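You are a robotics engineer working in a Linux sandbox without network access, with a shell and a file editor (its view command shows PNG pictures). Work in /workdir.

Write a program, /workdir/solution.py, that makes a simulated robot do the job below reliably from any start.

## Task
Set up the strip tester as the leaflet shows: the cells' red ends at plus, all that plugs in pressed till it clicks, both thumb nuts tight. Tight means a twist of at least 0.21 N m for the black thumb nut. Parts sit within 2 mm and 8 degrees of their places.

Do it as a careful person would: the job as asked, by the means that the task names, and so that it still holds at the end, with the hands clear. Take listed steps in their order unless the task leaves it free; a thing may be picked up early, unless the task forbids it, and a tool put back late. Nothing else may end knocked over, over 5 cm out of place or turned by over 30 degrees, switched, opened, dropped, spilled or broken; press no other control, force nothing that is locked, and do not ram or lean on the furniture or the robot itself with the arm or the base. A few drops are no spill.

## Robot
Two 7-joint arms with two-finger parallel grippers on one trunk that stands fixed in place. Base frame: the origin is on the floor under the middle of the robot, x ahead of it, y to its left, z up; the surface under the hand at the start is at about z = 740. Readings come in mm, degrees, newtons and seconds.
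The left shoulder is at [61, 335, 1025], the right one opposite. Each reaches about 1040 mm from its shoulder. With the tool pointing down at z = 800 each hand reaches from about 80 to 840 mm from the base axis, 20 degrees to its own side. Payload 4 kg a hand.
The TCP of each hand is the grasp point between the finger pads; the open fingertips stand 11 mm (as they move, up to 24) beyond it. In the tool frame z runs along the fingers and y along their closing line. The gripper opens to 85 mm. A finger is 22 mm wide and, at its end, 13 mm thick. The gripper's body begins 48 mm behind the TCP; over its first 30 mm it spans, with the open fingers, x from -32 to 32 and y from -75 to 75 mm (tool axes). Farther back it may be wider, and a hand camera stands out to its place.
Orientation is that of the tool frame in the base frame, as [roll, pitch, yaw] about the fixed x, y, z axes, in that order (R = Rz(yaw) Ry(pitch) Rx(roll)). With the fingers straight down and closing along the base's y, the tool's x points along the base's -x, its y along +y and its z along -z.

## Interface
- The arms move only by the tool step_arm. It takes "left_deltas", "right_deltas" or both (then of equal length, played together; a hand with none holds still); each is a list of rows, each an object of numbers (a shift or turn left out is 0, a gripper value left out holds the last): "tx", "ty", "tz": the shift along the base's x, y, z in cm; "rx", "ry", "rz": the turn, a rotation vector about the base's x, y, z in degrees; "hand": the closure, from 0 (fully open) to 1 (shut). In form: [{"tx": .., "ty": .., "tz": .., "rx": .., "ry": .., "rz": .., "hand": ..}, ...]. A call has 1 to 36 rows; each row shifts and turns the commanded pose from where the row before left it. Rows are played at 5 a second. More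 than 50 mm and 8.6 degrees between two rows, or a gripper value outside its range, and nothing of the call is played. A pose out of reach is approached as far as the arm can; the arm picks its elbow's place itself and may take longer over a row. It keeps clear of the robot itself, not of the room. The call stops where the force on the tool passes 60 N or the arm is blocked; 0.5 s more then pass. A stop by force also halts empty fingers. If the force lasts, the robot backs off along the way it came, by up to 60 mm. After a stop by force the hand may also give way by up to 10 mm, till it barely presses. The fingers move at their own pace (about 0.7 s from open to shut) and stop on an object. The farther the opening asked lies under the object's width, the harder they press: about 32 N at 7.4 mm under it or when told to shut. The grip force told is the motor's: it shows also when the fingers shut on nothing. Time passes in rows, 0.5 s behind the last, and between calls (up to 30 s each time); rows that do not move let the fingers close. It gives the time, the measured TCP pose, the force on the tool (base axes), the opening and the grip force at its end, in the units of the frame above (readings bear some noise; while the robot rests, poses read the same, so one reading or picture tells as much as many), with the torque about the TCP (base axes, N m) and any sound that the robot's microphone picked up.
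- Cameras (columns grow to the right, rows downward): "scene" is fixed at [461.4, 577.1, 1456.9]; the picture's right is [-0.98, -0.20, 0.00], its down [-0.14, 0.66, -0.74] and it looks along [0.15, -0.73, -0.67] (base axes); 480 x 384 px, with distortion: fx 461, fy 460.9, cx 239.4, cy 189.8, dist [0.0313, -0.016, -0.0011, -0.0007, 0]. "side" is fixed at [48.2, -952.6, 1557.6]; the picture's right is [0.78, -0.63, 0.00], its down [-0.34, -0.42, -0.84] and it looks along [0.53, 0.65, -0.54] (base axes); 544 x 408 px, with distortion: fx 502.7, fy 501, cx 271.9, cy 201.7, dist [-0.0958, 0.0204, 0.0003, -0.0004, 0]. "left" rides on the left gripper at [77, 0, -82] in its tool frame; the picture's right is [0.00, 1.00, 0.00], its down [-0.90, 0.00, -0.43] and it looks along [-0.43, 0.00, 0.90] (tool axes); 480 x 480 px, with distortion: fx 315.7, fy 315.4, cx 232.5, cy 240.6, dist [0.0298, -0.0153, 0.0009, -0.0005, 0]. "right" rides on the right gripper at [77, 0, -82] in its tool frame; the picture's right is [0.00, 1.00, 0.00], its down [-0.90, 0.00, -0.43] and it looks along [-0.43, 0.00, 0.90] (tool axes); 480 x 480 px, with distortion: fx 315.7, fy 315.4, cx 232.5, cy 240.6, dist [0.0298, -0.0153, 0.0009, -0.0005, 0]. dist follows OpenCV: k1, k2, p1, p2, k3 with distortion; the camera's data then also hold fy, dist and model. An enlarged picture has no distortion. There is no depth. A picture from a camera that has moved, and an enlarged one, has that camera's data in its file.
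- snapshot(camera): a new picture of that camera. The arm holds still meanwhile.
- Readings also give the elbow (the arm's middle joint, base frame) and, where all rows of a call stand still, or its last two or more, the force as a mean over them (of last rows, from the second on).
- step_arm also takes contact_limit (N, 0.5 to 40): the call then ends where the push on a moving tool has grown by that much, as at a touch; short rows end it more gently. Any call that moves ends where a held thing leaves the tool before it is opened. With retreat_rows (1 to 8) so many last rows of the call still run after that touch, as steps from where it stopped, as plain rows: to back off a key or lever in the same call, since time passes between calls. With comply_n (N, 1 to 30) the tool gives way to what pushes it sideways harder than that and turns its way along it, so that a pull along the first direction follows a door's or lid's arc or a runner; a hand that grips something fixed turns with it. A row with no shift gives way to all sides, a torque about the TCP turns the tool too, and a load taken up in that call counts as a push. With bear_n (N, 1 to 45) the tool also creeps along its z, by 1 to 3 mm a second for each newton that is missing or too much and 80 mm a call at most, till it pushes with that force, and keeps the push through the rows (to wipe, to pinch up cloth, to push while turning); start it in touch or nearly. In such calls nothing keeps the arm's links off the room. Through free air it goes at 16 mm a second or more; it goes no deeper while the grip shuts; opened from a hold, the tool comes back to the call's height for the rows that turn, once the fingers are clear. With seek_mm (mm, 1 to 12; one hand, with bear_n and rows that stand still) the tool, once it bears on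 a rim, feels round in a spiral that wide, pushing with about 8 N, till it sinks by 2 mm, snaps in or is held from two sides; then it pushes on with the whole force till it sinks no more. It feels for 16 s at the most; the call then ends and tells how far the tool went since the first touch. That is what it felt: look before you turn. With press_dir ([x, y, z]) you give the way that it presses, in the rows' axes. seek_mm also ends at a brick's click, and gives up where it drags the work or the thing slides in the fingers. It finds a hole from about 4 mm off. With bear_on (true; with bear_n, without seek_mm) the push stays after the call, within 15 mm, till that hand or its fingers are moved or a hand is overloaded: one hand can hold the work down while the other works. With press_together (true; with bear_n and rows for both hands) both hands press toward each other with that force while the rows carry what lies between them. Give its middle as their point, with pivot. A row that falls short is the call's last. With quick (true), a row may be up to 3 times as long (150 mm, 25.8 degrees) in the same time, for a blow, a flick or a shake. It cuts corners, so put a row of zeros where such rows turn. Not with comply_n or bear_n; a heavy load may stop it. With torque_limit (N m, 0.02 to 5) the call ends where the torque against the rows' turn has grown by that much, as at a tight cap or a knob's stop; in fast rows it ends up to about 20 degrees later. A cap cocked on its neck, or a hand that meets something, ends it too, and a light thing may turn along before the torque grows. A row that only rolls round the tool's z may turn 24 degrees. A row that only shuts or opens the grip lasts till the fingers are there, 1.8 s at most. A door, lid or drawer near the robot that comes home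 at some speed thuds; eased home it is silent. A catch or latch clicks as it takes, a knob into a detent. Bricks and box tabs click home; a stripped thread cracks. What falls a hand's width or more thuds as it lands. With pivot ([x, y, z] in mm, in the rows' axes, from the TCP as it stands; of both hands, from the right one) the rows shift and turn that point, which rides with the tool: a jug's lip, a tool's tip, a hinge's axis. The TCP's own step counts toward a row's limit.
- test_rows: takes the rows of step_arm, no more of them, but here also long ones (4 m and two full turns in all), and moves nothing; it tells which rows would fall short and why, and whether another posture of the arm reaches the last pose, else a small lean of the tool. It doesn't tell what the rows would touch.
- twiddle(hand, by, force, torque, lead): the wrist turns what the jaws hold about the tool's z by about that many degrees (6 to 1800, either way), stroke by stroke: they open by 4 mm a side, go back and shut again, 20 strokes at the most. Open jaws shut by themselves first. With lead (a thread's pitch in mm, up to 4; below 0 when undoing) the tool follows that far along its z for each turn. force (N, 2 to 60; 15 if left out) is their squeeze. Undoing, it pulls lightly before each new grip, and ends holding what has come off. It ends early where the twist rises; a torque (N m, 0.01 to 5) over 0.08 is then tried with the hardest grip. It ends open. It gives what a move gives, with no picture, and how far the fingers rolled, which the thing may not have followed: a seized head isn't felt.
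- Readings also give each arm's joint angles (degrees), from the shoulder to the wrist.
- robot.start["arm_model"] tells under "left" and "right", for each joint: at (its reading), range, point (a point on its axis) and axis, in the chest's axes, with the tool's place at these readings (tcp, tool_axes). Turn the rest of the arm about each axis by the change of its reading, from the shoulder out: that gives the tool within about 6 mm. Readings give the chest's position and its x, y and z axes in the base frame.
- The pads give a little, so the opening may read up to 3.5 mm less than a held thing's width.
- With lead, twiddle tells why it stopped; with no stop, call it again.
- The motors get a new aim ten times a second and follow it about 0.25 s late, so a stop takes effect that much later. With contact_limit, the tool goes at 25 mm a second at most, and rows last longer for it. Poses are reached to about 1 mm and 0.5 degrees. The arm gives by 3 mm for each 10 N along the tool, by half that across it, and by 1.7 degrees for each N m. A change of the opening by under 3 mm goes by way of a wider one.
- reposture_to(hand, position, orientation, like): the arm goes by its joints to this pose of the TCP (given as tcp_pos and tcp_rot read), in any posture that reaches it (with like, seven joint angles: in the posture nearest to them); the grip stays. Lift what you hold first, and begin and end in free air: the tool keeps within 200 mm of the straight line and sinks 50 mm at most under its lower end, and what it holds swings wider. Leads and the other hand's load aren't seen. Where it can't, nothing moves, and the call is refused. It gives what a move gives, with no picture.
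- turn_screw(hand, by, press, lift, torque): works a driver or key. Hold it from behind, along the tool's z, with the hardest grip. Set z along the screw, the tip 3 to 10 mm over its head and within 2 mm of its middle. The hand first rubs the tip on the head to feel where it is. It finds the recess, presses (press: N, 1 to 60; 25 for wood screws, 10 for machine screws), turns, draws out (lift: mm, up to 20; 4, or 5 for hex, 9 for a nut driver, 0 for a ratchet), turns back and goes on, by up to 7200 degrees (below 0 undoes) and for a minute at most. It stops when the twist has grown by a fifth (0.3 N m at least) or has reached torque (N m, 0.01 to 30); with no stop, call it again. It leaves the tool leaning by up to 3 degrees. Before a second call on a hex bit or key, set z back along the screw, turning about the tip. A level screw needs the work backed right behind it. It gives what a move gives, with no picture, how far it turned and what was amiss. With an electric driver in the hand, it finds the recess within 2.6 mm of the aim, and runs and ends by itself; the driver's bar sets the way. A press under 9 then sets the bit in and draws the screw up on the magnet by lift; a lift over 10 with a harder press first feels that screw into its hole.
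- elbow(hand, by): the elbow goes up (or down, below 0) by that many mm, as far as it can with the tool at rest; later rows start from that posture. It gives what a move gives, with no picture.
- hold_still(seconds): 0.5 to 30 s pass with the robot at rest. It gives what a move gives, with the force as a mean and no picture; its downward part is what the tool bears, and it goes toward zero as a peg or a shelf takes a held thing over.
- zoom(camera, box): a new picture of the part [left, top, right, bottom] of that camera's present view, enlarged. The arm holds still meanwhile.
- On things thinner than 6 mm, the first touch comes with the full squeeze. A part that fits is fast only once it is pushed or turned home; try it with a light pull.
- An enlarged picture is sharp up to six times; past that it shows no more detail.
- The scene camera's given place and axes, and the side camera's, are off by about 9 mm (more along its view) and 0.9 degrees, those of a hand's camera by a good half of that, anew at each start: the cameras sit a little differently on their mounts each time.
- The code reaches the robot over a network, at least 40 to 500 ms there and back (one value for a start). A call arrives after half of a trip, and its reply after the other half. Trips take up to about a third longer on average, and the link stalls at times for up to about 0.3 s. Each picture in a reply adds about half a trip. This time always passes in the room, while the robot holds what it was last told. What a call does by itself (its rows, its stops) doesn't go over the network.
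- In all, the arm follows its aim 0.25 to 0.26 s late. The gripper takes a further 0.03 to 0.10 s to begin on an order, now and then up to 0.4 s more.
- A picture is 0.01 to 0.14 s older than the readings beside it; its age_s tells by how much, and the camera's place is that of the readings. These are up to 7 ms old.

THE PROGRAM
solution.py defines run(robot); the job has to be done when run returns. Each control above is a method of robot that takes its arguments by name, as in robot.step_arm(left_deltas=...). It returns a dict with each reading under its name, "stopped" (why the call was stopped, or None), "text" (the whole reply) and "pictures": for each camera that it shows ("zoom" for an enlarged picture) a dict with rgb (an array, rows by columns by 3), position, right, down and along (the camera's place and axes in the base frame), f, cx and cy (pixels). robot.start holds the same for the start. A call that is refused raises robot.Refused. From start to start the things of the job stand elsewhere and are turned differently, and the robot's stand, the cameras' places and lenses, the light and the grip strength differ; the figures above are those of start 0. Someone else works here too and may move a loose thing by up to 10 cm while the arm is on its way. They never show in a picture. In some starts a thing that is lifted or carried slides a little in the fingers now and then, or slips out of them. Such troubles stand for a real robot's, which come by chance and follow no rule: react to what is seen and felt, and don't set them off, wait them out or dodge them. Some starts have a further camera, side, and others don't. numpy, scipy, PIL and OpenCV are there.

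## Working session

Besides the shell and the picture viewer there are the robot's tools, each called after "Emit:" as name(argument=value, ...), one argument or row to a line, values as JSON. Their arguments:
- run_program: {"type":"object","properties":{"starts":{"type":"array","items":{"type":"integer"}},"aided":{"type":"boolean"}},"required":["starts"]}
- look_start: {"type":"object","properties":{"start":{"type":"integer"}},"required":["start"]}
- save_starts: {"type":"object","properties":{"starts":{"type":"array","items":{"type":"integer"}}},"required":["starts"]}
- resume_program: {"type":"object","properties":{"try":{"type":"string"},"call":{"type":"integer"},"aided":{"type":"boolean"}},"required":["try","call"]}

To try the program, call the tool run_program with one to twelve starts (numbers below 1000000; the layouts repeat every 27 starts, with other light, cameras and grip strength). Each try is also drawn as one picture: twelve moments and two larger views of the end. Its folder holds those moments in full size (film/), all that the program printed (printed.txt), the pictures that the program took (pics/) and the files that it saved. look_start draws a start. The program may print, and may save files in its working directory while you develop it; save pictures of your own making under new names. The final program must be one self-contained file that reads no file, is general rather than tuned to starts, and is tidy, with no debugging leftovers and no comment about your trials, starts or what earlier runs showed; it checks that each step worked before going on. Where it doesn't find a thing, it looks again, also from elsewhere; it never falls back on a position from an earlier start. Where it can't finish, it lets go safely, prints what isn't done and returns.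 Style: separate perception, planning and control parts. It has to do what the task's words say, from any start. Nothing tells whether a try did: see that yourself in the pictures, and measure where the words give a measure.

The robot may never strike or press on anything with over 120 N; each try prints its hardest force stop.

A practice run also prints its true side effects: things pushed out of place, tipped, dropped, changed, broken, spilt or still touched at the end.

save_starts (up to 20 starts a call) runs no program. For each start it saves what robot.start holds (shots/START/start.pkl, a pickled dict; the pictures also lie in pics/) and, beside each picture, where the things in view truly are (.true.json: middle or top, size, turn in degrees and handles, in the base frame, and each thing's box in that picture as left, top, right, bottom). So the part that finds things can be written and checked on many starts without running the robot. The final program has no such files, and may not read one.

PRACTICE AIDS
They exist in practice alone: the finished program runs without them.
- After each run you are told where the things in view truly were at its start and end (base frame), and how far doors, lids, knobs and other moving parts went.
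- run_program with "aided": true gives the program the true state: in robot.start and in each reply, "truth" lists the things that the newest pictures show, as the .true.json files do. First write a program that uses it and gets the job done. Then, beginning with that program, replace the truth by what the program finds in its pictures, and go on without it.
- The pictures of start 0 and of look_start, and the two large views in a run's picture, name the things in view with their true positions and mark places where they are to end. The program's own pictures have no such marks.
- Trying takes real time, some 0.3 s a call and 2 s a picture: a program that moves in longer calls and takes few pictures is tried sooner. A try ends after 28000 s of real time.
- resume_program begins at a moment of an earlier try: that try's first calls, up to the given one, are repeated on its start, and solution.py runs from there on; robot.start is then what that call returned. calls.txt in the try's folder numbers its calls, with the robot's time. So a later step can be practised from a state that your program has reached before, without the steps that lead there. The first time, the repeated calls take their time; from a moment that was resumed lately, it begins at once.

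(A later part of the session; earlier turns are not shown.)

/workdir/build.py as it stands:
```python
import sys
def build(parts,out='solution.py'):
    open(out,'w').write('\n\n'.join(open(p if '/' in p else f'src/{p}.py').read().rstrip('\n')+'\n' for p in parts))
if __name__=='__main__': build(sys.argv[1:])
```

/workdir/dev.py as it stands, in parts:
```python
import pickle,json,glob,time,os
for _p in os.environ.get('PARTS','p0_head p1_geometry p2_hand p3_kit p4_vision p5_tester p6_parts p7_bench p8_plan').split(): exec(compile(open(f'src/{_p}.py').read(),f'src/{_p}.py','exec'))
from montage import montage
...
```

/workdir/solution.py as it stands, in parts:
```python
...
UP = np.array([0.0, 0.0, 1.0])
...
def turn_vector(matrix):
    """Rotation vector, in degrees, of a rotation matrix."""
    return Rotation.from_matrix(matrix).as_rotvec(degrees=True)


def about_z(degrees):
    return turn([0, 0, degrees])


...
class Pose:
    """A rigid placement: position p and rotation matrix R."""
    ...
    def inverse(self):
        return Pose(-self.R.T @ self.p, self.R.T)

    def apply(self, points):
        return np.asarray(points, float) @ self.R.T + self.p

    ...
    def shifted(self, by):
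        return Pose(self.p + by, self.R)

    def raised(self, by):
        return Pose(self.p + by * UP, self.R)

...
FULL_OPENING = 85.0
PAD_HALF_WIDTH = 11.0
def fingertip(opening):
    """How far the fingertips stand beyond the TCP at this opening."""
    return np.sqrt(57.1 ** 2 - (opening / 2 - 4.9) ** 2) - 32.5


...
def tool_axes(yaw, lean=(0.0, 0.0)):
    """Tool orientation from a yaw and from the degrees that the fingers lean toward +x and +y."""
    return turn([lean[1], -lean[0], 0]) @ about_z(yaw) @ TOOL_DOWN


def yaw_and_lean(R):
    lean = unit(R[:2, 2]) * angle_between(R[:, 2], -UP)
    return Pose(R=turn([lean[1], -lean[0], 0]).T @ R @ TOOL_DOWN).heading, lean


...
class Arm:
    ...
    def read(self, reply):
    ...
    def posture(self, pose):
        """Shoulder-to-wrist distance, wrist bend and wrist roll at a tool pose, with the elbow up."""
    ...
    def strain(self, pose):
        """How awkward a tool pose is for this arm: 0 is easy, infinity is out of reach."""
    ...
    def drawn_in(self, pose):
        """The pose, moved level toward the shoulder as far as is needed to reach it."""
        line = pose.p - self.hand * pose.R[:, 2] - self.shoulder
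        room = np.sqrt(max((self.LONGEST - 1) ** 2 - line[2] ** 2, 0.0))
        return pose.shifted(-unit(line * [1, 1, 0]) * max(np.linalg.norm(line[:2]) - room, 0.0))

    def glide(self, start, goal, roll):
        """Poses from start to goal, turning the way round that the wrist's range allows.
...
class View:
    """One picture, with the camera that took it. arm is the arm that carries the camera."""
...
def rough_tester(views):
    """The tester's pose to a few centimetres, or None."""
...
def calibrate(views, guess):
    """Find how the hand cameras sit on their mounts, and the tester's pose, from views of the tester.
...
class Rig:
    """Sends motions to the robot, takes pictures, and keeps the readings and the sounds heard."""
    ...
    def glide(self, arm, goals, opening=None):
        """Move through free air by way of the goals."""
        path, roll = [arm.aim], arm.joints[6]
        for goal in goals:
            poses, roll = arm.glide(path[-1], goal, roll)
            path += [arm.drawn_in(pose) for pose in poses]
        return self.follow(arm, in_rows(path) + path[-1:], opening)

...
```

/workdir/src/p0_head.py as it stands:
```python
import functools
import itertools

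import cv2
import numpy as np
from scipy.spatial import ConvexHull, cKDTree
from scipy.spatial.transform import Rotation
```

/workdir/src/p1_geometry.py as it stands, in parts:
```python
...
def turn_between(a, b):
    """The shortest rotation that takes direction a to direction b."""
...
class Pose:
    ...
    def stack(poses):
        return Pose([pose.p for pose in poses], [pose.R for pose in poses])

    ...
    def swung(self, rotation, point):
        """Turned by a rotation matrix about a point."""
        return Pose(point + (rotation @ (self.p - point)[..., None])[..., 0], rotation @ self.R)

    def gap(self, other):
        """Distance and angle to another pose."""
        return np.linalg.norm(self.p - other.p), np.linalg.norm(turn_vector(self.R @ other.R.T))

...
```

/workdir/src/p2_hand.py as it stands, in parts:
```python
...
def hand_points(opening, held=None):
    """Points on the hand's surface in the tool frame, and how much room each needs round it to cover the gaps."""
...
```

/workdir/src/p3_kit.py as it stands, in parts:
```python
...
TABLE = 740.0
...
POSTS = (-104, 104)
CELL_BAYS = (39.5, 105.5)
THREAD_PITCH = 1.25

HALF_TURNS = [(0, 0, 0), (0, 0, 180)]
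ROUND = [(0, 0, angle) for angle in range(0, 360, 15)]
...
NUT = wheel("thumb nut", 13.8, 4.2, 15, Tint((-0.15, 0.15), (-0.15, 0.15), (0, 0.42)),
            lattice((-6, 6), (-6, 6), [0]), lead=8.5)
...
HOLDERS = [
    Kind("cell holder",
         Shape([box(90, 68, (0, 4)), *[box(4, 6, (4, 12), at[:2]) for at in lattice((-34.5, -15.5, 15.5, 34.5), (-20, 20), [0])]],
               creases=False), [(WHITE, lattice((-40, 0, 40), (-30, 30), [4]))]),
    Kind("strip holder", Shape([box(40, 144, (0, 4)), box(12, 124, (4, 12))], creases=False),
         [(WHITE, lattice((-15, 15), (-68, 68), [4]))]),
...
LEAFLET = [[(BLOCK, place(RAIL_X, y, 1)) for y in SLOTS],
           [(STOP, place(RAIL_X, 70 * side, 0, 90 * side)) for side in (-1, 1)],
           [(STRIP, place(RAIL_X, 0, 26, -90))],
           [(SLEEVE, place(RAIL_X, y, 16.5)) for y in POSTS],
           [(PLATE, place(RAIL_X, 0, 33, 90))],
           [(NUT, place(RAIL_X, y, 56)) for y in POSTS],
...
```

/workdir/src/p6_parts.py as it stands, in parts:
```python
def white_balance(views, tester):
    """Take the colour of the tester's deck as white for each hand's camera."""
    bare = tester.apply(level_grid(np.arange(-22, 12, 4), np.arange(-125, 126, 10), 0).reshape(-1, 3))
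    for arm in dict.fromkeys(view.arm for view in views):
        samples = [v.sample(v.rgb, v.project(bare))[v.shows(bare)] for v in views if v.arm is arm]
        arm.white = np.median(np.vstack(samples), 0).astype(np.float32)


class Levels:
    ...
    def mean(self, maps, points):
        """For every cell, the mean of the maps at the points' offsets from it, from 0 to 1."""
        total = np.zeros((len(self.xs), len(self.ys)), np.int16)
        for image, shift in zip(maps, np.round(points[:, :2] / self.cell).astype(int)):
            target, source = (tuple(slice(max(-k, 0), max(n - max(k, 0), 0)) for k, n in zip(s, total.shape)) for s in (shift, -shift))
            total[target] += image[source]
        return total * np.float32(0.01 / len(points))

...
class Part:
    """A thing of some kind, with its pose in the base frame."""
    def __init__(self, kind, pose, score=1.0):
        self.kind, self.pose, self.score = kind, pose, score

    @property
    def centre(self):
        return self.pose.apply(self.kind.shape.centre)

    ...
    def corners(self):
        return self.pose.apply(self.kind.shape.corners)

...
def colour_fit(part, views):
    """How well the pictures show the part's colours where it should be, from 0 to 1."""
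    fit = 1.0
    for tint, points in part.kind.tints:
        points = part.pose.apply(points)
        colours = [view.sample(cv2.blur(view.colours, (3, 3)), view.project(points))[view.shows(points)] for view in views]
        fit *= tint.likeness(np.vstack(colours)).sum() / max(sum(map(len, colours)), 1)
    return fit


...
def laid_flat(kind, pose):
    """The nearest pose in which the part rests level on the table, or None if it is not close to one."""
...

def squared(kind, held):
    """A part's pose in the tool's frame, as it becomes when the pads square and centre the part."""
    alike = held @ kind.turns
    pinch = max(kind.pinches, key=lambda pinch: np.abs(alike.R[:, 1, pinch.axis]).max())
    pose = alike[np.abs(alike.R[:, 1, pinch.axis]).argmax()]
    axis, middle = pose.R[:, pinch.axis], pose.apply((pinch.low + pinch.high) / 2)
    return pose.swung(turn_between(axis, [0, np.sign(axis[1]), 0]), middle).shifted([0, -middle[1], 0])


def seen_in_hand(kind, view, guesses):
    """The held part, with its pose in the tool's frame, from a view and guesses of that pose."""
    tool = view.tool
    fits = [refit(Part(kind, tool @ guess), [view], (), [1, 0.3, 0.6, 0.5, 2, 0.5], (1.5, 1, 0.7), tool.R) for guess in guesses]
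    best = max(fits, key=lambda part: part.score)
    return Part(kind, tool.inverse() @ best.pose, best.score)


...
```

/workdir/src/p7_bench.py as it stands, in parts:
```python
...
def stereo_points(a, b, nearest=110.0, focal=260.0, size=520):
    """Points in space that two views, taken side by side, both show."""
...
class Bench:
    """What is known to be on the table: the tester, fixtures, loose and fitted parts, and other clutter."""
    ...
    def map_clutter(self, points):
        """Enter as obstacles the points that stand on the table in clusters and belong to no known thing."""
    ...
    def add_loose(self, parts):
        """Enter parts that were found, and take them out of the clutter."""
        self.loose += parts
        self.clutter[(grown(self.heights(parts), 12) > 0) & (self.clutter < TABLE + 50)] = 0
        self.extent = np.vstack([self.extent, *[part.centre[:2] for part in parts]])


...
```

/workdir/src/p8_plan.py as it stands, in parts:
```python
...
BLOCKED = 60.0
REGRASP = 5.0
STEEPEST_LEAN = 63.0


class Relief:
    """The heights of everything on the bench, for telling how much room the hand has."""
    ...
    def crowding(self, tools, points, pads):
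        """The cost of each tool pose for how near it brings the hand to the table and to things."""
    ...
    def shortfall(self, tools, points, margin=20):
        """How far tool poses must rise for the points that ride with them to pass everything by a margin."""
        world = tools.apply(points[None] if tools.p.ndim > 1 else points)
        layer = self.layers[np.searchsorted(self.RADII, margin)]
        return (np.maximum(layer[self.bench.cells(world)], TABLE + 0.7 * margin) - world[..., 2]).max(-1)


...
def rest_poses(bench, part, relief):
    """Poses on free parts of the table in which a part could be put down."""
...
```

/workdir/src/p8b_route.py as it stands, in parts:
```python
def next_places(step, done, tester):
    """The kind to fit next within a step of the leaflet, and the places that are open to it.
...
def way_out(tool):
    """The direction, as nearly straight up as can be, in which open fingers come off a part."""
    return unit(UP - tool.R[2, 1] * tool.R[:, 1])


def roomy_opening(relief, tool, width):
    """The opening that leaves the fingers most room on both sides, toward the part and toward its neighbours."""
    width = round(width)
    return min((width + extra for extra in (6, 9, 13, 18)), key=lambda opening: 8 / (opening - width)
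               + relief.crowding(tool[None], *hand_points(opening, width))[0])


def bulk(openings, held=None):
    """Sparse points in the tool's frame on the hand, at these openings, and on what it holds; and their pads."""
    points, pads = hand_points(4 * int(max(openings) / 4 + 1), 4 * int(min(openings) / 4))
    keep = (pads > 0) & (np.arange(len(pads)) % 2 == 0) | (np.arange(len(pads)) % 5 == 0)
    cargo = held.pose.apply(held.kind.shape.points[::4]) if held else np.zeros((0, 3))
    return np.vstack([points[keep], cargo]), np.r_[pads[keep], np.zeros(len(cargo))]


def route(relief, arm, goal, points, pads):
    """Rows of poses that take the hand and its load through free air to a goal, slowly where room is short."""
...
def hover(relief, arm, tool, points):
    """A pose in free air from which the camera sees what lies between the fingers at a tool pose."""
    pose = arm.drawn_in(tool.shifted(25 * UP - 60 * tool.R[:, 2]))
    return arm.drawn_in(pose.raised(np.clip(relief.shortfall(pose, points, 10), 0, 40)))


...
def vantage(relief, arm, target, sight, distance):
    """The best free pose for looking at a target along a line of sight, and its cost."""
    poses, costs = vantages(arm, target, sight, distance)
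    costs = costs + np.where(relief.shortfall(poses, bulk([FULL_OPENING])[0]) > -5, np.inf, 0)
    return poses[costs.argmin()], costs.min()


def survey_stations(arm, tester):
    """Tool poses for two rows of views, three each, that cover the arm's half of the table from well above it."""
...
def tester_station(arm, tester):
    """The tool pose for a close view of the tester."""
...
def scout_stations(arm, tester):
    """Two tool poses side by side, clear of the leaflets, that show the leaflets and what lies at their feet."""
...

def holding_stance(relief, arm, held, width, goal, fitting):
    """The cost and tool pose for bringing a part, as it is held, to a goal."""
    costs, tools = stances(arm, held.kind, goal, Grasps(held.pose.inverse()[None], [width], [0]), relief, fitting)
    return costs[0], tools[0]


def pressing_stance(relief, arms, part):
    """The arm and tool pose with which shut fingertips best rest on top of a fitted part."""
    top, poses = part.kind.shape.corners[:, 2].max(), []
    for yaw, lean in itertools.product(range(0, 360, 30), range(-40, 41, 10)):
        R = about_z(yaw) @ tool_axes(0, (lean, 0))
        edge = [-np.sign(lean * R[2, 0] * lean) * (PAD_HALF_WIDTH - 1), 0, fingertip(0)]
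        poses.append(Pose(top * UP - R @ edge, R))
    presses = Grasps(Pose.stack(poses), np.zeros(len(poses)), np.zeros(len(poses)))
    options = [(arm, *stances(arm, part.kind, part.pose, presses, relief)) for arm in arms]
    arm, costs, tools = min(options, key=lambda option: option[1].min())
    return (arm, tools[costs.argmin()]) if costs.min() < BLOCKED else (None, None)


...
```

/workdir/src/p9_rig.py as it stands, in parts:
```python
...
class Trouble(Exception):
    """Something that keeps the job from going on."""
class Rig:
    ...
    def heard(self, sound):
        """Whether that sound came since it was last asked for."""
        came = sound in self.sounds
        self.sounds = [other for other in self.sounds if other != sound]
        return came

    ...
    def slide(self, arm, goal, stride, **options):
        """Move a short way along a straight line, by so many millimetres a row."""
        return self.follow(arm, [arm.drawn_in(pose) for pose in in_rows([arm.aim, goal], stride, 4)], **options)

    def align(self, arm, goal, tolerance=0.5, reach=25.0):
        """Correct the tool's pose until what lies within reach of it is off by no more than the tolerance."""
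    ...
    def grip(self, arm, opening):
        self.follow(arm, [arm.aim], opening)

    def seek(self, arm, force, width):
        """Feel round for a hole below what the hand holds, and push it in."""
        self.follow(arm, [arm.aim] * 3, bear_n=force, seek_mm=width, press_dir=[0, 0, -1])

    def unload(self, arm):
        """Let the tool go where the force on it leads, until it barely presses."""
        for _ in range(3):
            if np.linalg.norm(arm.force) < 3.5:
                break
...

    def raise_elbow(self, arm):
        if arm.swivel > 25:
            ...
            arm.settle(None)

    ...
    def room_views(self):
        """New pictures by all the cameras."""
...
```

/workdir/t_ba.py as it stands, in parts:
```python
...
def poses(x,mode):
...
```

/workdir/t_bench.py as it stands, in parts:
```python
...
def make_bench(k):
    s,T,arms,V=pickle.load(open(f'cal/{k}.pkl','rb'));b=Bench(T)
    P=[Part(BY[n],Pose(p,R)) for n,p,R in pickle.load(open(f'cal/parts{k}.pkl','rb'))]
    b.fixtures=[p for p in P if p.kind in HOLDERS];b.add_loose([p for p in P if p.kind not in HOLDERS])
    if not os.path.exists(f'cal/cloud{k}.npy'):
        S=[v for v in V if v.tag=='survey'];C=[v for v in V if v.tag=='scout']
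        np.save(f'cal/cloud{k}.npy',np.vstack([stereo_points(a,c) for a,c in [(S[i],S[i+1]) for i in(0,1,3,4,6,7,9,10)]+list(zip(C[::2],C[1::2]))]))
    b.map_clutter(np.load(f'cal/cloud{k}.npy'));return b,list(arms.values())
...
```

```bash
cd /workdir; python3 - <<'EOF'
s=open('src/p8b_route.py').read()
i=s.index('def pressing_stance')
s=s[:i]+'''def tips_at(height, lean, opening):
    """A tool pose, leaning by so many degrees, whose fingertips come down to a height over the origin."""
    R, side = tool_axes(0, (lean, 0)), PAD_HALF_WIDTH if lean >= 0 else -PAD_HALF_WIDTH
    return Pose([-side * (1 - abs(lean) / 45), 0, height] - R @ [side, 0, fingertip(opening)], R)


def ring(pose, step):
    """A pose turned clockwise about its own z, step by step, all the way round."""
    return Pose.stack([pose @ Pose(R=about_z(-angle)) for angle in range(0, 360, step)])


def pressing_stance(relief, arms, part):
    """The arm and tool pose with which shut fingertips best rest on top of a fitted part, or (None, None)."""
    top, options = Pose([*part.centre[:2], part.corners[:, 2].max()]), []
    for arm, lean in itertools.product(arms, range(-40, 41, 10)):
        tools = ring(top, 15) @ tips_at(0, lean, 0)
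        costs = arm.strain(tools.raised(15)) + relief.crowding(tools, *hand_points(0)) + (lean / 25) ** 2
        options.append((costs.min(), arm, tools[costs.argmin()]))
    cost, arm, tool = min(options, key=lambda option: option[0])
    return (arm, tool) if cost < BLOCKED else (None, None)


def nut_stroke(relief, arms, nut, busy):
    """The arm and the tool poses of the best clockwise stroke about a thumb nut's axis, or (None, None)."""
    options = []
    points, pads = hand_points(38, 28)
    for arm, lean in itertools.product(arms, (0, -12, 12, -22, 22, -32, 32, -42, 42)):
        tools = ring(nut, STROKE_STEP) @ tips_at(-4.5, lean, 28)
        costs = arm.strain(tools) + relief.crowding(tools, points[::3], pads[::3] + 2)
        for first, count in itertools.product(range(len(costs)), range(4, 32)):
            index = (first + np.arange(count)) % len(costs)
            cost = costs[index].max() + 0.3 * costs[index].mean() + 40 / count + abs(lean) / 60 + 0.3 * (arm is not busy)
            options.append((cost, arm, tools, index))
    cost, arm, tools, index = min(options, key=lambda option: option[0])
    return (arm, [tools[k] for k in index]) if cost < BLOCKED else (None, None)
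'''
open('src/p8b_route.py','w').write(s)
s=open('src/p8_plan.py').read()
s=s.replace('STEEPEST_LEAN = 63.0\n','STEEPEST_LEAN = 63.0\nSTROKE_STEP = 8\n')
open('src/p8_plan.py','w').write(s)
s=open('src/p3_kit.py').read()
s=s.replace('THREAD_PITCH = 1.25\n','THREAD_PITCH = 1.25\nNUT_TRAVEL = 7.5\n')
open('src/p3_kit.py','w').write(s)
EOF
cat > src/p10_job.py <<'EOF'
# ======================================================================================
# Control: the job
# ======================================================================================

FOUND = 0.3
TIGHT = 0.31


class Job:
    """Surveys the bench and fits the parts in the leaflet's order, checking each."""

    def __init__(self, robot):
        self.rig = Rig(robot)
        self.arms = self.rig.arms
        self.bench = None
        self.busy = None
        self.missing = []
        self.done = [set() for _ in LEAFLET]
        self.slack = [self_nut for self_nut in POSTS]

    # ---- Getting about

    def employ(self, arm):
        """Have only this arm out over the bench."""
        if self.busy not in (None, arm):
            self.travel(self.busy, self.busy.home)
            self.rig.raise_elbow(self.busy)
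        self.busy = arm

    def travel(self, arm, goal, opening=None, held=None, relief=None):
        """Move through free air to a goal. Gives whether the hand got there."""
        relief = relief or Relief(self.bench)
        points, pads = bulk([arm.opening, opening or arm.opening], held)
        stopped = self.rig.follow(arm, route(relief, arm, goal, points, pads), opening)
        distance, angle = arm.pose.gap(arm.drawn_in(goal))
        return not stopped and distance < 5 and angle < 3

    # ---- Looking

    def survey(self):
        """Find the tester, calibrate the hand cameras on it, and map the parts and the clutter."""
        guess = rough_tester([View(picture) for picture in self.rig.robot.start["pictures"].values()])
        for attempt in range(3):
            if attempt or guess is None:
                for arm in self.arms:
                    self.rig.glide(arm, arm.home.shifted([-60 * attempt, 0, 0]))
                guess = rough_tester(self.rig.room_views())
            if guess is None:
                continue
            rows, closeups, scouts = self.sweep(guess)
            views = [view for row in rows for view in row]
            tester = calibrate(views + closeups, guess)
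            if tester:
                break
        else:
            raise Trouble("the tester was not found")
        white_balance(views, tester)
        self.bench = bench = Bench(tester)
        wanted = collections.Counter(kind for step in LEAFLET for kind, _ in step)
        bench.add_loose(find_parts(views, tester.apply(SEARCH_MIDDLE), SEARCH_HALF, wanted, bench.fixed))
        bench.fixtures = find_parts(views, tester.apply([-170, 0, 0]), (110, 290), dict.fromkeys(HOLDERS, 1),
                                    bench.fixed + bench.loose)
        bench.map_clutter(np.vstack([stereo_points(a, b) for row in rows + scouts for a, b in zip(row, row[1:])]))

    def sweep(self, tester):
        """Take the survey's pictures: rows of views of the table, close views of the tester, and pairs of the leaflets."""
        def look(arm, station, *zoom):
            self.rig.glide(arm, station)
            return self.rig.picture(arm, *zoom)

        rows, closeups, scouts = [], [], []
        self.rig.glide(self.arms[1], self.arms[1].home)
        for arm in self.arms:
            near, far = survey_stations(arm, tester)
            rows.append([look(arm, station) for station in near])
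            closeups.append(look(arm, tester_station(arm, tester), tester.apply([0, -20, 0]), 130))
            rows.append([look(arm, station) for station in far])
            scouts.append([look(arm, station) for station in scout_stations(arm, tester)])
            self.rig.glide(arm, arm.home)
            self.rig.raise_elbow(arm)
        return rows, closeups, scouts

    def look_round(self, target, distance, count):
        """Pictures of a place from several sides."""
        relief, views = Relief(self.bench), []
        arm = min(self.arms, key=lambda arm: vantage(relief, arm, target, -UP, distance)[1] + (arm is not self.busy))
        self.employ(arm)
        for sight in [(0.1, 0.3), (0.4, 0.0), (0.1, -0.3), (-0.2, 0.0)][:count]:
            pose, cost = vantage(relief, arm, target, [*sight, -1], distance)
            if np.isfinite(cost):
                self.travel(arm, pose, FULL_OPENING, relief=relief)
                views.append(self.rig.picture(arm))
        return views

    def search(self, kind, near=None):
        """Look for one more loose part of a kind: near a point first, then all over the table."""
        bench = self.bench
        places = [bench.tester.pose.apply([x, y, 0]) for x in (-160, 60) for y in (-300, -100, 100, 300)]
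        if near is not None:
            places = [near] + sorted(places, key=lambda place: np.linalg.norm(place - near))
        for place in places:
            views = self.look_round(np.r_[place[:2], TABLE + 10], 300, 4)
            found = find_parts(views, place, (165, 165), {kind: 1}, [bench.tester, *bench.fitted, *bench.loose], True)
            if found:
                found[0].certain = True
                return bench.add_loose(found)
        raise Trouble(f"no {kind.name} was found")

    def blockers(self, part):
        """The things that may hide a part."""
        return [thing.placed for thing in [self.bench.tester, *self.bench.fitted, *self.bench.loose] if thing is not part]

    def sight(self, arm, part, spread, reaches):
        """A part as a close picture from where the hand is shows it."""
        view = self.rig.picture(arm, part.centre, max(part.kind.shape.radius + 20, 40))
        return refit(part, [view], self.blockers(part), spread, reaches)

    # ---- Handling

    def take(self, move):
        """Pick up a part. Gives it with its pose in the tool's frame, or None."""
        arm, part, bench, rig = move.arm, move.part, self.bench, self.rig
        self.employ(arm)
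        relief = Relief(bench)
        opening = roomy_opening(Relief(bench, part), move.pick, move.width)
        points, pads = bulk([opening])
        above = hover(relief, arm, move.pick, points)
        if not self.travel(arm, above, opening, relief=relief):
            return None
        seen = self.sight(arm, part, [3, 3, 0, 0, 0, 6], (3, 2, 1.2, 0.8))
        bench.loose.remove(part)
        if seen.score < FOUND and not part.certain:
            return self.search(part.kind, part.centre)
        seen = seen if seen.score >= FOUND else part
        bench.loose.append(seen)
        distance, angle = seen.pose.gap(part.pose)
        if distance > 3 or angle > 4:
            return None
        pick = seen.pose @ part.pose.inverse() @ move.pick
        height = np.clip(relief.shortfall(pick, points, 7) + 8, 25, 70)
        start = arm.drawn_in(pick.shifted(height * way_out(pick)))
        self.travel(arm, start, relief=relief)
        stopped = rig.slide(arm, pick.shifted(2 * way_out(pick)), 5, contact_limit=5)
        if not stopped:
            rig.align(arm, pick)
        if arm.pose.gap(pick)[0] < 2.5:
            rig.grip(arm, 0)
        bench.loose.remove(seen)
        held = Part(seen.kind, arm.pose.inverse() @ seen.pose)
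        if abs(arm.opening - held_width(held)) > 3:
            rig.grip(arm, opening)
            rig.slide(arm, start, 12)
            return self.search(part.kind, part.centre)
        rig.slide(arm, arm.aim.raised(28), 9)
        return held

    def bring(self, arm, held, goal, fitting):
        """Carry a part to just over a goal and see how it sits in the fingers.

        Gives the part as held and the tool pose that puts it at the goal; that is None if it can't be done.
        """
        kind, relief = held.kind, Relief(self.bench)
        guesses = [squared(kind, held.pose), held.pose]
        held, width = Part(kind, guesses[0]), held_width(held)
        for _ in range(2):
            cost, tool = holding_stance(relief, arm, held, width, goal, fitting)
            if cost > 2 * BLOCKED:
                return held, None
            cargo = held.pose.apply(kind.shape.points)
            above = tool.raised(max(kind.lead * fitting + 8, relief.shortfall(tool, cargo, 5) + 4))
            if not self.travel(arm, above, held=held, relief=relief) or arm.opening < width - 4:
                return held, None
            view = self.rig.picture(arm, arm.pose.apply(held.centre), max(kind.shape.radius + 12, 30))
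            seen = seen_in_hand(kind, view, guesses)
            if seen.score < FOUND:
                break
            distance, angle = seen.pose.gap(held.pose)
            tool, held, guesses = tool @ held.pose @ seen.pose.inverse(), seen, [seen.pose]
            if distance < 3 and angle < 4:
                break
        return held, tool

    def insert(self, arm, kind, tool):
        """Lower the held part into its place. Gives whether it went home."""
        rig = self.rig

        def short():
            return arm.pose.p[2] - tool.p[2]

        rig.heard("snap")
        rig.slide(arm, tool.raised(kind.lead + 4), 8, contact_limit=5)
        rig.align(arm, tool.raised(kind.lead + 3), 0.6, kind.shape.radius)
        rig.slide(arm, tool.raised(-3), 2.5, contact_limit=4)
        if short() > max(kind.lead - 3, 2.5):
            rig.seek(arm, 10, 4)
            rig.unload(arm)
        if short() > 1.5 or kind.clicks:
            rig.slide(arm, arm.aim.raised(-max(short(), 0) - 6), 1.5, contact_limit=13 if kind.clicks else 7)
        rig.unload(arm)
        return rig.heard("snap") if kind.clicks else short() < 2.5

    def let_go(self, arm, held):
        """Open the fingers and draw them off the part. Gives the part where it was left."""
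        part, tool = Part(held.kind, arm.pose @ held.pose), arm.pose
        opening = roomy_opening(Relief(self.bench), tool, held_width(held))
        self.rig.grip(arm, opening)
        self.bench.loose.append(part)
        height = np.clip(Relief(self.bench).shortfall(tool, bulk([opening])[0], 7) + 5, 15, 60)
        self.rig.slide(arm, tool.shifted(height * way_out(tool)), 10)
        return part

    def set_down(self, arm, held, rest=None):
        """Put the held part on the table: in a given pose if that can be done, else wherever is best."""
        relief, width = Relief(self.bench), held_width(held)
        if rest is None:
            rests = rest_poses(self.bench, Part(held.kind, arm.pose @ held.pose), relief)
            rest = min(rests, key=lambda pose: holding_stance(relief, arm, held, width, pose, False)[0])
        held, tool = self.bring(arm, held, rest, False)
        if tool is None:
            raise Trouble(f"the {held.kind.name} could not be put down")
        self.rig.slide(arm, tool.raised(-8), 2.5, contact_limit=3)
        part = self.let_go(arm, held)
        part.pose = laid_flat(part.kind, part.pose) or rest
        return part

    def fit(self, arm, held, goal):
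        """Fit the held part to its place and check it. Gives whether it sits there."""
        kind, width = held.kind, held_width(held)
        for _ in range(2):
            held, tool = self.bring(arm, held, goal, True)
            if tool is None:
                break
            if self.insert(arm, kind, tool):
                part = self.let_go(arm, held)
                self.bench.loose.remove(part)
                self.bench.fitted.append(Part(kind, goal))
                self.travel(arm, hover(Relief(self.bench), arm, tool, bulk([arm.opening])[0]))
                self.sight(arm, self.bench.fitted[-1], [1.5, 1.5, 1.5, 3, 3, 3], (2, 1.2, 0.8))
                return True
            self.rig.slide(arm, tool.raised(kind.lead + 10), 5)
        if arm.opening < width - 4:
            self.search(kind, arm.pose.p)
        else:
            self.set_down(arm, held)
        return False

    def press(self, part):
        """Press a fitted part home with the shut fingertips."""
        arm, tool = pressing_stance(Relief(self.bench, part), self.arms, part)
        if arm:
            self.employ(arm)
            if self.travel(arm, tool.raised(15), 0.1):
                self.rig.slide(arm, tool.raised(-6), 2, contact_limit=11)
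                self.rig.slide(arm, tool.raised(20), 10)

    def tighten(self, nut):
        """Run a thumb nut down its post stroke by stroke, and turn it tight."""
        rig, bench = self.rig, self.bench
        down = nut.pose.raised(-NUT_TRAVEL)
        arm, stroke = nut_stroke(Relief(bench, nut), self.arms, down, self.busy)
        if arm is None:
            raise Trouble("a thumb nut is out of reach")
        self.employ(arm)
        if not self.travel(arm, stroke[0].raised(30), 38):
            raise Trouble("a thumb nut is out of reach")
        rig.slide(arm, stroke[0].raised(1), 5, contact_limit=5)

        def twist():
            return (arm.torque + np.cross(arm.pose.p - down.p, arm.force) / 1000)[2]

        def turn_back(at):
            rig.grip(arm, 38)
            rig.follow(arm, [pose.raised(1) for pose in stroke[at::-1]])
            rig.align(arm, stroke[0].raised(1), 0.8)

        def reached():
            return min(range(len(stroke)), key=lambda k: arm.pose.gap(stroke[k])[1])

        turned = 0
        while turned < 360 * NUT_TRAVEL / THREAD_PITCH + 900:
            rig.grip(arm, 24)
            stopped = rig.follow(arm, stroke, torque_limit=0.13)
            turned += STROKE_STEP * reached()
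            turn_back(reached())
            if stopped:
                break
        for _ in range(4):
            rig.grip(arm, 0)
            twists = [0.0]
            for step in range(3, min(STROKE_STEP * (len(stroke) - 1), 60), 3):
                rig.follow(arm, [stroke[0].raised(1).swung(about_z(-step), down.p)])
                twists.append(twist())
                if twists[-1] > TIGHT + 0.07 or np.mean(twists[-2:]) > TIGHT:
                    rig.grip(arm, 38)
                    rig.slide(arm, arm.aim.raised(30), 10)
                    bench.fitted[bench.fitted.index(nut)] = Part(NUT, down)
                    return
            turn_back(reached())
        raise Trouble("a thumb nut did not come tight")

    # ---- The whole

    def do_step(self, step, done):
        """Fit all the parts of one step of the leaflet; done collects the places that are filled."""
        bench, tries = self.bench, 0
        while len(done) < len(step):
            kind, places = next_places(step, done, bench.tester.pose)
            tries += 1
            if tries > 10:
                raise Trouble(f"a {kind.name} could not be fitted")
            if not any(part.kind is kind for part in bench.loose):
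                self.search(kind)
            move = best_move(bench, self.arms, [part for part in bench.loose if part.kind is kind], list(places.values()), self.busy)
            if move is None:
                raise Trouble(f"no way to fit a {kind.name} was found")
            held = self.take(move)
            if held and not move.fitting:
                self.set_down(move.arm, held, move.goal)
            elif held and self.fit(move.arm, held, move.goal):
                done.update(k for k, place in places.items() if place is move.goal)
                tries = 0
                if kind is NUT:
                    self.tighten(bench.fitted[-1])
            if self.rig.heard("pop"):
                for part in bench.fitted:
                    if part.kind.clicks and np.linalg.norm(part.centre - move.goal.p) < 60:
                        self.press(part)

    def do(self):
        self.survey()
        for step, done in zip(LEAFLET, self.done):
            self.do_step(step, done)

    def finish(self):
        if self.bench and self.busy:
            self.travel(self.busy, self.busy.home)


def run(robot):
    job = Job(robot)
    try:
        job.do()
    except (Trouble, robot.Refused) as trouble:
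        print(f"Stopped: {trouble}.")
    job.finish()
EOF
python3 - <<'EOF'
def sub(f,a,b):
    s=open(f).read();assert s.count(a)==1,(f,a);open(f,'w').write(s.replace(a,b))
sub('/workdir/src/p0_head.py','import functools','import collections\nimport functools')
sub('/workdir/src/p6_parts.py','''        self.kind, self.pose, self.score = kind, pose, score
''','''        self.kind, self.pose, self.score = kind, pose, score
        self.certain = False
''')
sub('/workdir/src/p6_parts.py','''def seen_in_hand(''','''def held_width(held):
    """The width of a part between the pads, from its pose in the tool's frame."""
    return np.ptp(squared(held.kind, held.pose).apply(held.kind.shape.corners)[:, 1])


def seen_in_hand(''')
sub('/workdir/src/p10_job.py','''        self.missing = []
''','')
sub('/workdir/src/p10_job.py','''        self.slack = [self_nut for self_nut in POSTS]
''','')
sub('/workdir/src/p10_job.py','''        part.pose = laid_flat(part.kind, part.pose) or rest
        return part
''','''        self.bench.loose[-1] = Part(part.kind, laid_flat(part.kind, part.pose) or rest)
''')
EOF
cat > src/x_debug.py <<'EOF'
import pickle,time,traceback,sys
np.set_printoptions(suppress=True,precision=1,linewidth=250,floatmode='fixed')
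class D:
    f=None;t=0.;views=[];fits=[];depth=0;job=None;truth=None
def P(*a):
    if D.f: print(f'{D.t:6.1f}'+' '*D.depth,*a,file=D.f,flush=True)
def ps(p): y,l=yaw_and_lean(p.R);return f'{p.p} y{y:.0f} l{l.round().astype(int)}'
def dv(a,b,R=np.eye(3)): return f'{(a.p-b.p)@R}{turn_vector(a.R@b.R.T)@R}'
def desc(x):
    if isinstance(x,Arm):return x.name[0].upper()
    if isinstance(x,Part):return f'<{x.kind.name} {x.centre} t{x.pose.tilt:.0f} h{x.pose.heading:.0f} s{x.score:.2f}>'
    if isinstance(x,Kind):return x.name
    if isinstance(x,Move):return f'<move {x.cost:.1f} {desc(x.arm)} {desc(x.part)} pick {ps(x.pick)} w{x.width:.0f} to {x.goal.p} {"fit" if x.fitting else "STAGE"}>'
    if isinstance(x,Pose):return f'{x.p}'
    if isinstance(x,(tuple,)):return ' '.join(map(desc,x))
    if isinstance(x,(list,set,dict)):return f'[{len(x)}]'
    return str(x)
def trace(cls,name):
    f=getattr(cls,name)
    def g(self,*a,**k):
        P(name.upper(),*map(desc,a));D.depth+=1
        try: r=f(self,*a,**k)
        finally: D.depth-=1
        P(name,'->',desc(r));return r
    setattr(cls,name,g)
for _n in('survey','search','take','insert','set_down','fit','press','tighten','let_go'): trace(Job,_n)
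_call=Rig.call
def call(self,control,**k):
    r=_call(self,control,**k);D.t=r['t'];D.r=r;return r
Rig.call=call
_follow=Rig.follow
def follow(self,arm,poses,opening=None,**k):
    n=len(self.sounds);r=_follow(self,arm,poses,opening,**k)
    st=(r or '').replace("the force on the tool changed by as much as was asked; the commanded pose now lies on the row's line, as far along as the tool got",'TOUCH')[:110]
    P('.',sys._getframe(1).f_code.co_name,desc(arm),len(poses),ps(arm.pose),'e',dv(arm.pose,poses[-1]),'F',arm.force,'T',(100*arm.torque).round().astype(int),f'w{arm.opening:.1f}/{arm.squeeze:.0f} j{arm.joints[6]:.0f}/{arm.posture(arm.pose)[2]:.0f} sw{arm.swivel:.0f}',*[f'{a}={b}' for a,b in k.items() if a!='press_dir'],'STOP:'*bool(r)+st,*['HEARD:'+s for s in self.sounds[n:]])
    return r
Rig.follow=follow
_picture=Rig.picture
def picture(self,arm,*a):
    v=_picture(self,arm,*a);v.n=len(D.views)
    D.views.append(dict(jpg=cv2.imencode('.jpg',v.rgb,[cv2.IMWRITE_JPEG_QUALITY,96,cv2.IMWRITE_JPEG_SAMPLING_FACTOR,cv2.IMWRITE_JPEG_SAMPLING_FACTOR_444])[1],told=(v.told.p,v.told.R),f=v.focal[0],c=v.centre,arm=arm.name,reading=(arm.pose.p,arm.pose.R),w=arm.opening,t=D.t,by=sys._getframe(1).f_code.co_name));return v
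Rig.picture=picture
_refit=refit
def refit(part,views,blockers,spread,reaches,axes=np.eye(3)):
    r=_refit(part,views,blockers,spread,reaches,axes);by=sys._getframe(1).f_code.co_name
    if by!='settle':
        P('~',by,part.kind.name,f'v{views[0].n}',f's{r.score:.2f} c{colour_fit(r,views):.2f}',f'{(r.centre-part.centre)@axes}{turn_vector(r.pose.R@part.pose.R.T)@axes}')
        D.fits.append(dict(v=[v.n for v in views],kind=part.kind.name,a=(part.pose.p,part.pose.R),b=(r.pose.p,r.pose.R),s=r.score,by=by,step=sys._getframe(2).f_code.co_name))
    return r
_best=best_move
def best_move(*a):
    t=time.process_time();r=_best(*a);P(f'plan {time.process_time()-t:.1f}s');return r
_find=find_parts
def find_parts(views,*a):
    t=time.process_time();r=_find(views,*a);P(f'find v{views[0].n}+{len(views)} {time.process_time()-t:.1f}s',*map(desc,r));return r
_init=Job.__init__
def init(self,robot): _init(self,robot);D.job=self
Job.__init__=init
_run=run
def run(robot):
    D.f=open('log.txt','w')
    try: _run(robot)
    except Exception: P(traceback.format_exc());print(traceback.format_exc()[-700:])
    j=D.job;print('done',[len(d) for d in j.done],'t',D.t)
    b=j.bench
    pickle.dump(dict(views=D.views,fits=D.fits,arms={a.name:((a.camera.p,a.camera.R),a.camera_offset,a.white) for a in j.arms},
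        bench=b and dict(T=(b.tester.pose.p,b.tester.pose.R),clutter=cv2.imencode('.png',b.clutter.astype('u2'))[1],extent=b.extent,**{k:[(p.kind.name,p.pose.p,p.pose.R) for p in getattr(b,k)] for k in('fixtures','loose','fitted')})),open('log.pkl','wb'))
EOF
cat > mk.sh <<'EOF'
#!/bin/bash
cd /workdir; python3 build.py p0_head p1_geometry p2_hand p3_kit p4_vision p5_tester p6_parts p7_bench p8_plan p8b_route p9_rig p10_job "$@" && python3 -c "import solution" && (python3 -m pyflakes solution.py 2>/dev/null | grep -v redefinition; true)
EOF
chmod +x mk.sh; ./mk.sh x_debug; sed -i "s/p7_bench p8_plan')/p7_bench p8_plan p8b_route p9_rig p10_job')/" dev.py
cat > t_route.py <<'EOF'
exec(open('t_bench.py').read().rsplit("if __name__",1)[0])
for k in sys.argv[1:]:
    b,arms=make_bench(k);T=b.tester.pose
    for a in arms:a.aim=a.pose=a.home;a.joints[6]=a.posture(a.home)[2]
    kind,pl=next_places(LEAFLET[0],set(),T);t0=time.time()
    m=best_move(b,arms,[p for p in b.loose if p.kind is kind],list(pl.values()),None);t1=time.time()
    R=Relief(b);t2=time.time();o=roomy_opening(Relief(b,m.part),m.pick,m.width);pts,pads=bulk([o]);h=hover(R,m.arm,m.pick,pts);t3=time.time()
    rows=route(R,m.arm,h,pts,pads);t4=time.time()
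    print(k,o,len(pts),len(rows),h.p-m.pick.p,'times',np.diff([t0,t1,t2,t3,t4]))
    held=Part(kind,m.pick.inverse()@m.part.pose);print(held_width(held),holding_stance(R,m.arm,held,30,m.goal,True)[0],pressing_stance(R,arms,Part(kind,m.goal))[1].p-m.goal.p)
    for kind,g in LEAFLET[4]+LEAFLET[5]: b.fitted.append(Part(kind,T@g))
    for nut in b.fitted[-2:]:
        t0=time.time();a,st=nut_stroke(Relief(b,nut),arms,nut.pose.raised(-7.5),None);print(' nut',a.name,len(st),yaw_and_lean(st[0].R),a.posture(st[0])[2],a.posture(st[-1])[2],st[0].p-nut.pose.p,round(time.time()-t0,1))
EOF
export OMP_NUM_THREADS=1 OPENBLAS_NUM_THREADS=1
sed -i "s/s,T,arms,V=pickle.load(open(f'cal\/{k}.pkl','rb'));b=Bench(T)/s,T,arms,V=pickle.load(open(f'cal\/{k}.pkl','rb'));b=Bench(T)\n    for a in arms.values():a.home=Pose([380,a.side*470,1030],tool_axes(a.side*70))/" t_bench.py
python3 t_route.py 0 4 6
```

```text
0 36 811 12 [-24.13 -17.82  76.96] times [3.15 0.07 0.13 0.45]
18.000000000000007 1.7762925692439544 [-3.98 -1.07 51.68]
 nut right 16 (np.float64(-112.01526657100902), array([12.  , 29.67])) 81.11536938100775 -83.58905915023182 [-2.44 -6.02 14.07] 1.0
 nut left 12 (np.float64(-160.015266571009), array([30.07, 10.94])) -63.67169027186912 64.7896984872753 [-6.11 -2.22 14.07] 0.9
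4 48 782 11 [-0. -0. 85.] times [2.12 0.09 0.14 0.43]
30.0 0.2824371169795451 [ 0.    0.   49.39]
 nut right 31 (np.float64(-31.990677176399295), array([0., 0.])) 126.05482050182285 -113.9451794981772 [ 0.    0.   11.87] 0.8
 nut left 31 (np.float64(-87.99067717639929), array([0., 0.])) -112.2981860221744 127.70181397782562 [ 0.    0.   11.87] 1.0
6 48 782 15 [-0.  0. 85.] times [2.19 0.07 0.08 0.51]
30.0 0.5149713602685978 [ 0.    0.   49.39]
 nut right 31 (np.float64(-48.04616369095052), array([0., 0.])) 120.75832227866832 -119.24167772133168 [ 0.    0.   11.87] 0.9
 nut left 31 (np.float64(-104.04616369095052), array([0., 0.])) -115.65460960519042 124.34539039480963 [ 0.    0.   11.87] 1.0
```

```bash
cd /workdir; python3 - <<'EOF'
def sub(f,a,b):
    s=open(f).read();assert s.count(a)==1,(f,a);open(f,'w').write(s.replace(a,b))
s=open('src/p6_parts.py').read()
i,j=s.index('def squared('),s.index('def seen_in_hand(')
s=s[:i]+'''class Held(Part):
    """A part between the pads, with its pose in the tool's frame and the width that is held."""

    def __init__(self, kind, pose, score=1.0):
        alike = pose @ kind.turns
        self.pinch = max(kind.pinches, key=lambda pinch: np.abs(alike.R[:, 1, pinch.axis]).max())
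        self.width = (self.pinch.high - self.pinch.low)[self.pinch.axis]
        super().__init__(kind, alike[np.round(np.abs(alike.R[:, 1, self.pinch.axis]), 4).argmax()], score)

    def squared(self):
        """The same, once the pads have squared and centred it."""
        axis, middle = self.pose.R[:, self.pinch.axis], self.pose.apply((self.pinch.low + self.pinch.high) / 2)
        return Held(self.kind, self.pose.swung(turn_between(axis, [0, np.sign(axis[1]), 0]), middle).shifted([0, -middle[1], 0]))


'''+s[j:]
open('src/p6_parts.py','w').write(s)
sub('src/p6_parts.py','return Part(kind, tool.inverse() @ best.pose, best.score)','return Held(kind, tool.inverse() @ best.pose, best.score)')
f='src/p10_job.py'
sub(f,'held = Part(seen.kind, arm.pose.inverse() @ seen.pose)','held = Held(seen.kind, arm.pose.inverse() @ seen.pose)')
sub(f,'''        guesses = [squared(kind, held.pose), held.pose]
        held, width = Part(kind, guesses[0]), held_width(held)
''','''        guesses = [held.squared().pose, held.pose]
        held = held.squared()
''')
s=open(f).read()
s=s.replace('held_width(held)','held.width').replace('relief, width = Relief(self.bench), held.width','relief = Relief(self.bench)').replace('kind, width = held.kind, held.width','kind = held.kind').replace('held, width, ','held, ').replace('< width - 4','< held.width - 4')
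open(f,'w').write(s)
sub('src/p8b_route.py','def holding_stance(relief, arm, held, width, goal, fitting):','def holding_stance(relief, arm, held, goal, fitting):')
sub('src/p8b_route.py','[None], [width], [0])','[None], [held.width], [0])')
EOF
./mk.sh x_debug
```

```text
(no output)
```

Emit:
run_program(
  starts=[4,6],
)

```text
start 4: the program ran to its end; ended at 1380 s after 652 calls; force stops 0; side effects: none; picture: runs/015_start4/film.png
truly, at the start (base frame, mm): white end stop middle [418.0, 40.0, 756.0], turned 139.0 degrees; spacer sleeve middle [633.0, -254.0, 756.0], turned 92.0 degrees; white end stop middle [673.0, 264.0, 756.0], turned -53.0 degrees; spacer sleeve middle [538.0, -51.0, 756.0], turned -69.0 degrees; sample strip middle [483.0, -61.0, 755.0], turned -90.0 degrees; clear press plate middle [485.0, 150.0, 756.0], turned -90.0 degrees; brown probe block middle [410.0, 247.0, 752.0], turned -56.0 degrees; brown probe block middle [544.0, 234.0, 752.0], turned -67.0 degrees; brown probe block middle [600.0, 284.0, 752.0], turned -51.0 degrees; brown probe block middle [421.0, 109.0, 752.0], turned 148.0 degrees; brown probe block middle [372.0, 112.0, 752.0], turned -90.0 degrees; brown probe block middle [603.0, 197.0, 752.0], turned 55.0 degrees; black thumb nut middle [692.0, -217.0, 747.0], turned 4.0 degrees; black thumb nut middle [781.0, -233.0, 747.0], turned 176.0 degrees; teal round cell middle [389.0, -194.0, 747.0], turned 138.0 degrees; teal round cell middle [620.0, -185.0, 747.0], turned 103.0 degrees
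truly, at the end (base frame, mm): white end stop middle [659.0, 79.0, 790.0], turned 91.0 degrees; spacer sleeve middle [659.0, 114.0, 790.0], turned 80.0 degrees; white end stop middle [659.0, -60.0, 790.0], turned -90.0 degrees; spacer sleeve middle [659.0, -94.0, 790.0], turned 15.0 degrees; sample strip middle [660.0, 10.0, 803.0], turned -90.0 degrees; clear press plate middle [660.0, 10.0, 811.0], turned -90.0 degrees; brown probe block middle [659.0, -21.0, 788.0], turned -90.0 degrees; brown probe block middle [659.0, -43.0, 788.0], turned -90.0 degrees; brown probe block middle [659.0, 21.0, 788.0], turned -90.0 degrees; brown probe block middle [659.0, 42.0, 788.0], turned 90.0 degrees; brown probe block middle [659.0, 63.0, 788.0], turned -90.0 degrees; brown probe block middle [659.0, -1.0, 788.0], turned 90.0 degrees; black thumb nut middle [659.0, -94.0, 822.0], turned 32.0 degrees; black thumb nut middle [659.0, 114.0, 822.0], turned 138.0 degrees; teal round cell middle [581.0, 114.0, 784.0], turned -90.0 degrees; teal round cell middle [581.0, 48.0, 784.0], turned -90.0 degrees
done [6, 2, 1, 2, 1, 2, 2, 2, 2] t 1380.3

start 6: the program ran to its end; ended at 605 s after 276 calls; force stops 0; side effects: none; picture: runs/015_start6/film.png
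truly, at the start (base frame, mm): white end stop middle [433.0, 72.0, 756.0], turned 7.0 degrees; spacer sleeve middle [536.0, -378.0, 756.0], turned -110.0 degrees; white end stop middle [542.0, 81.0, 756.0], turned 173.0 degrees; spacer sleeve middle [263.0, -216.0, 756.0], turned -22.0 degrees; sample strip middle [335.0, -215.0, 755.0], turned -90.0 degrees; clear press plate middle [335.0, 0.0, 756.0], turned -90.0 degrees; brown probe block middle [300.0, 150.0, 752.0], turned -105.0 degrees; brown probe block middle [241.0, 36.0, 752.0], turned -3.0 degrees; brown probe block middle [442.0, 175.0, 752.0], turned -99.0 degrees; brown probe block middle [256.0, -175.0, 752.0], turned -63.0 degrees; brown probe block middle [405.0, 133.0, 752.0], turned 97.0 degrees; brown probe block middle [266.0, -281.0, 752.0], turned -102.0 degrees; black thumb nut middle [565.0, -300.0, 747.0], turned -37.0 degrees; black thumb nut middle [410.0, -392.0, 747.0], turned -153.0 degrees; teal round cell middle [300.0, -355.0, 751.0], turned -90.0 degrees; teal round cell middle [350.0, -355.0, 751.0], turned -90.0 degrees
truly, at the end (base frame, mm): white end stop middle [510.0, -209.0, 790.0], turned -90.0 degrees; spacer sleeve middle [509.0, -244.0, 790.0], turned -94.0 degrees; white end stop middle [510.0, -72.0, 790.0], turned 90.0 degrees; spacer sleeve middle [263.0, -216.0, 756.0], turned -22.0 degrees; sample strip middle [510.0, -141.0, 803.0], turned -90.0 degrees; clear press plate middle [335.0, 0.0, 756.0], turned -90.0 degrees; brown probe block middle [509.0, -151.0, 788.0], turned -90.0 degrees; brown probe block middle [509.0, -88.0, 788.0], turned -90.0 degrees; brown probe block middle [509.0, -130.0, 788.0], turned -89.0 degrees; brown probe block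 middle [509.0, -172.0, 788.0], turned 90.0 degrees; brown probe block middle [509.0, -109.0, 788.0], turned 90.0 degrees; brown probe block middle [509.0, -193.0, 788.0], turned 90.0 degrees; black thumb nut middle [565.0, -300.0, 747.0], turned -37.0 degrees; black thumb nut middle [410.0, -392.0, 747.0], turned -153.0 degrees; teal round cell middle [300.0, -355.0, 751.0], turned -90.0 degrees; teal round cell middle [350.0, -355.0, 751.0], turned -90.0 degrees
Stopped: a spacer sleeve could not be fitted.
done [6, 2, 1, 1, 0, 0, 0, 0, 0] t 604.9
```

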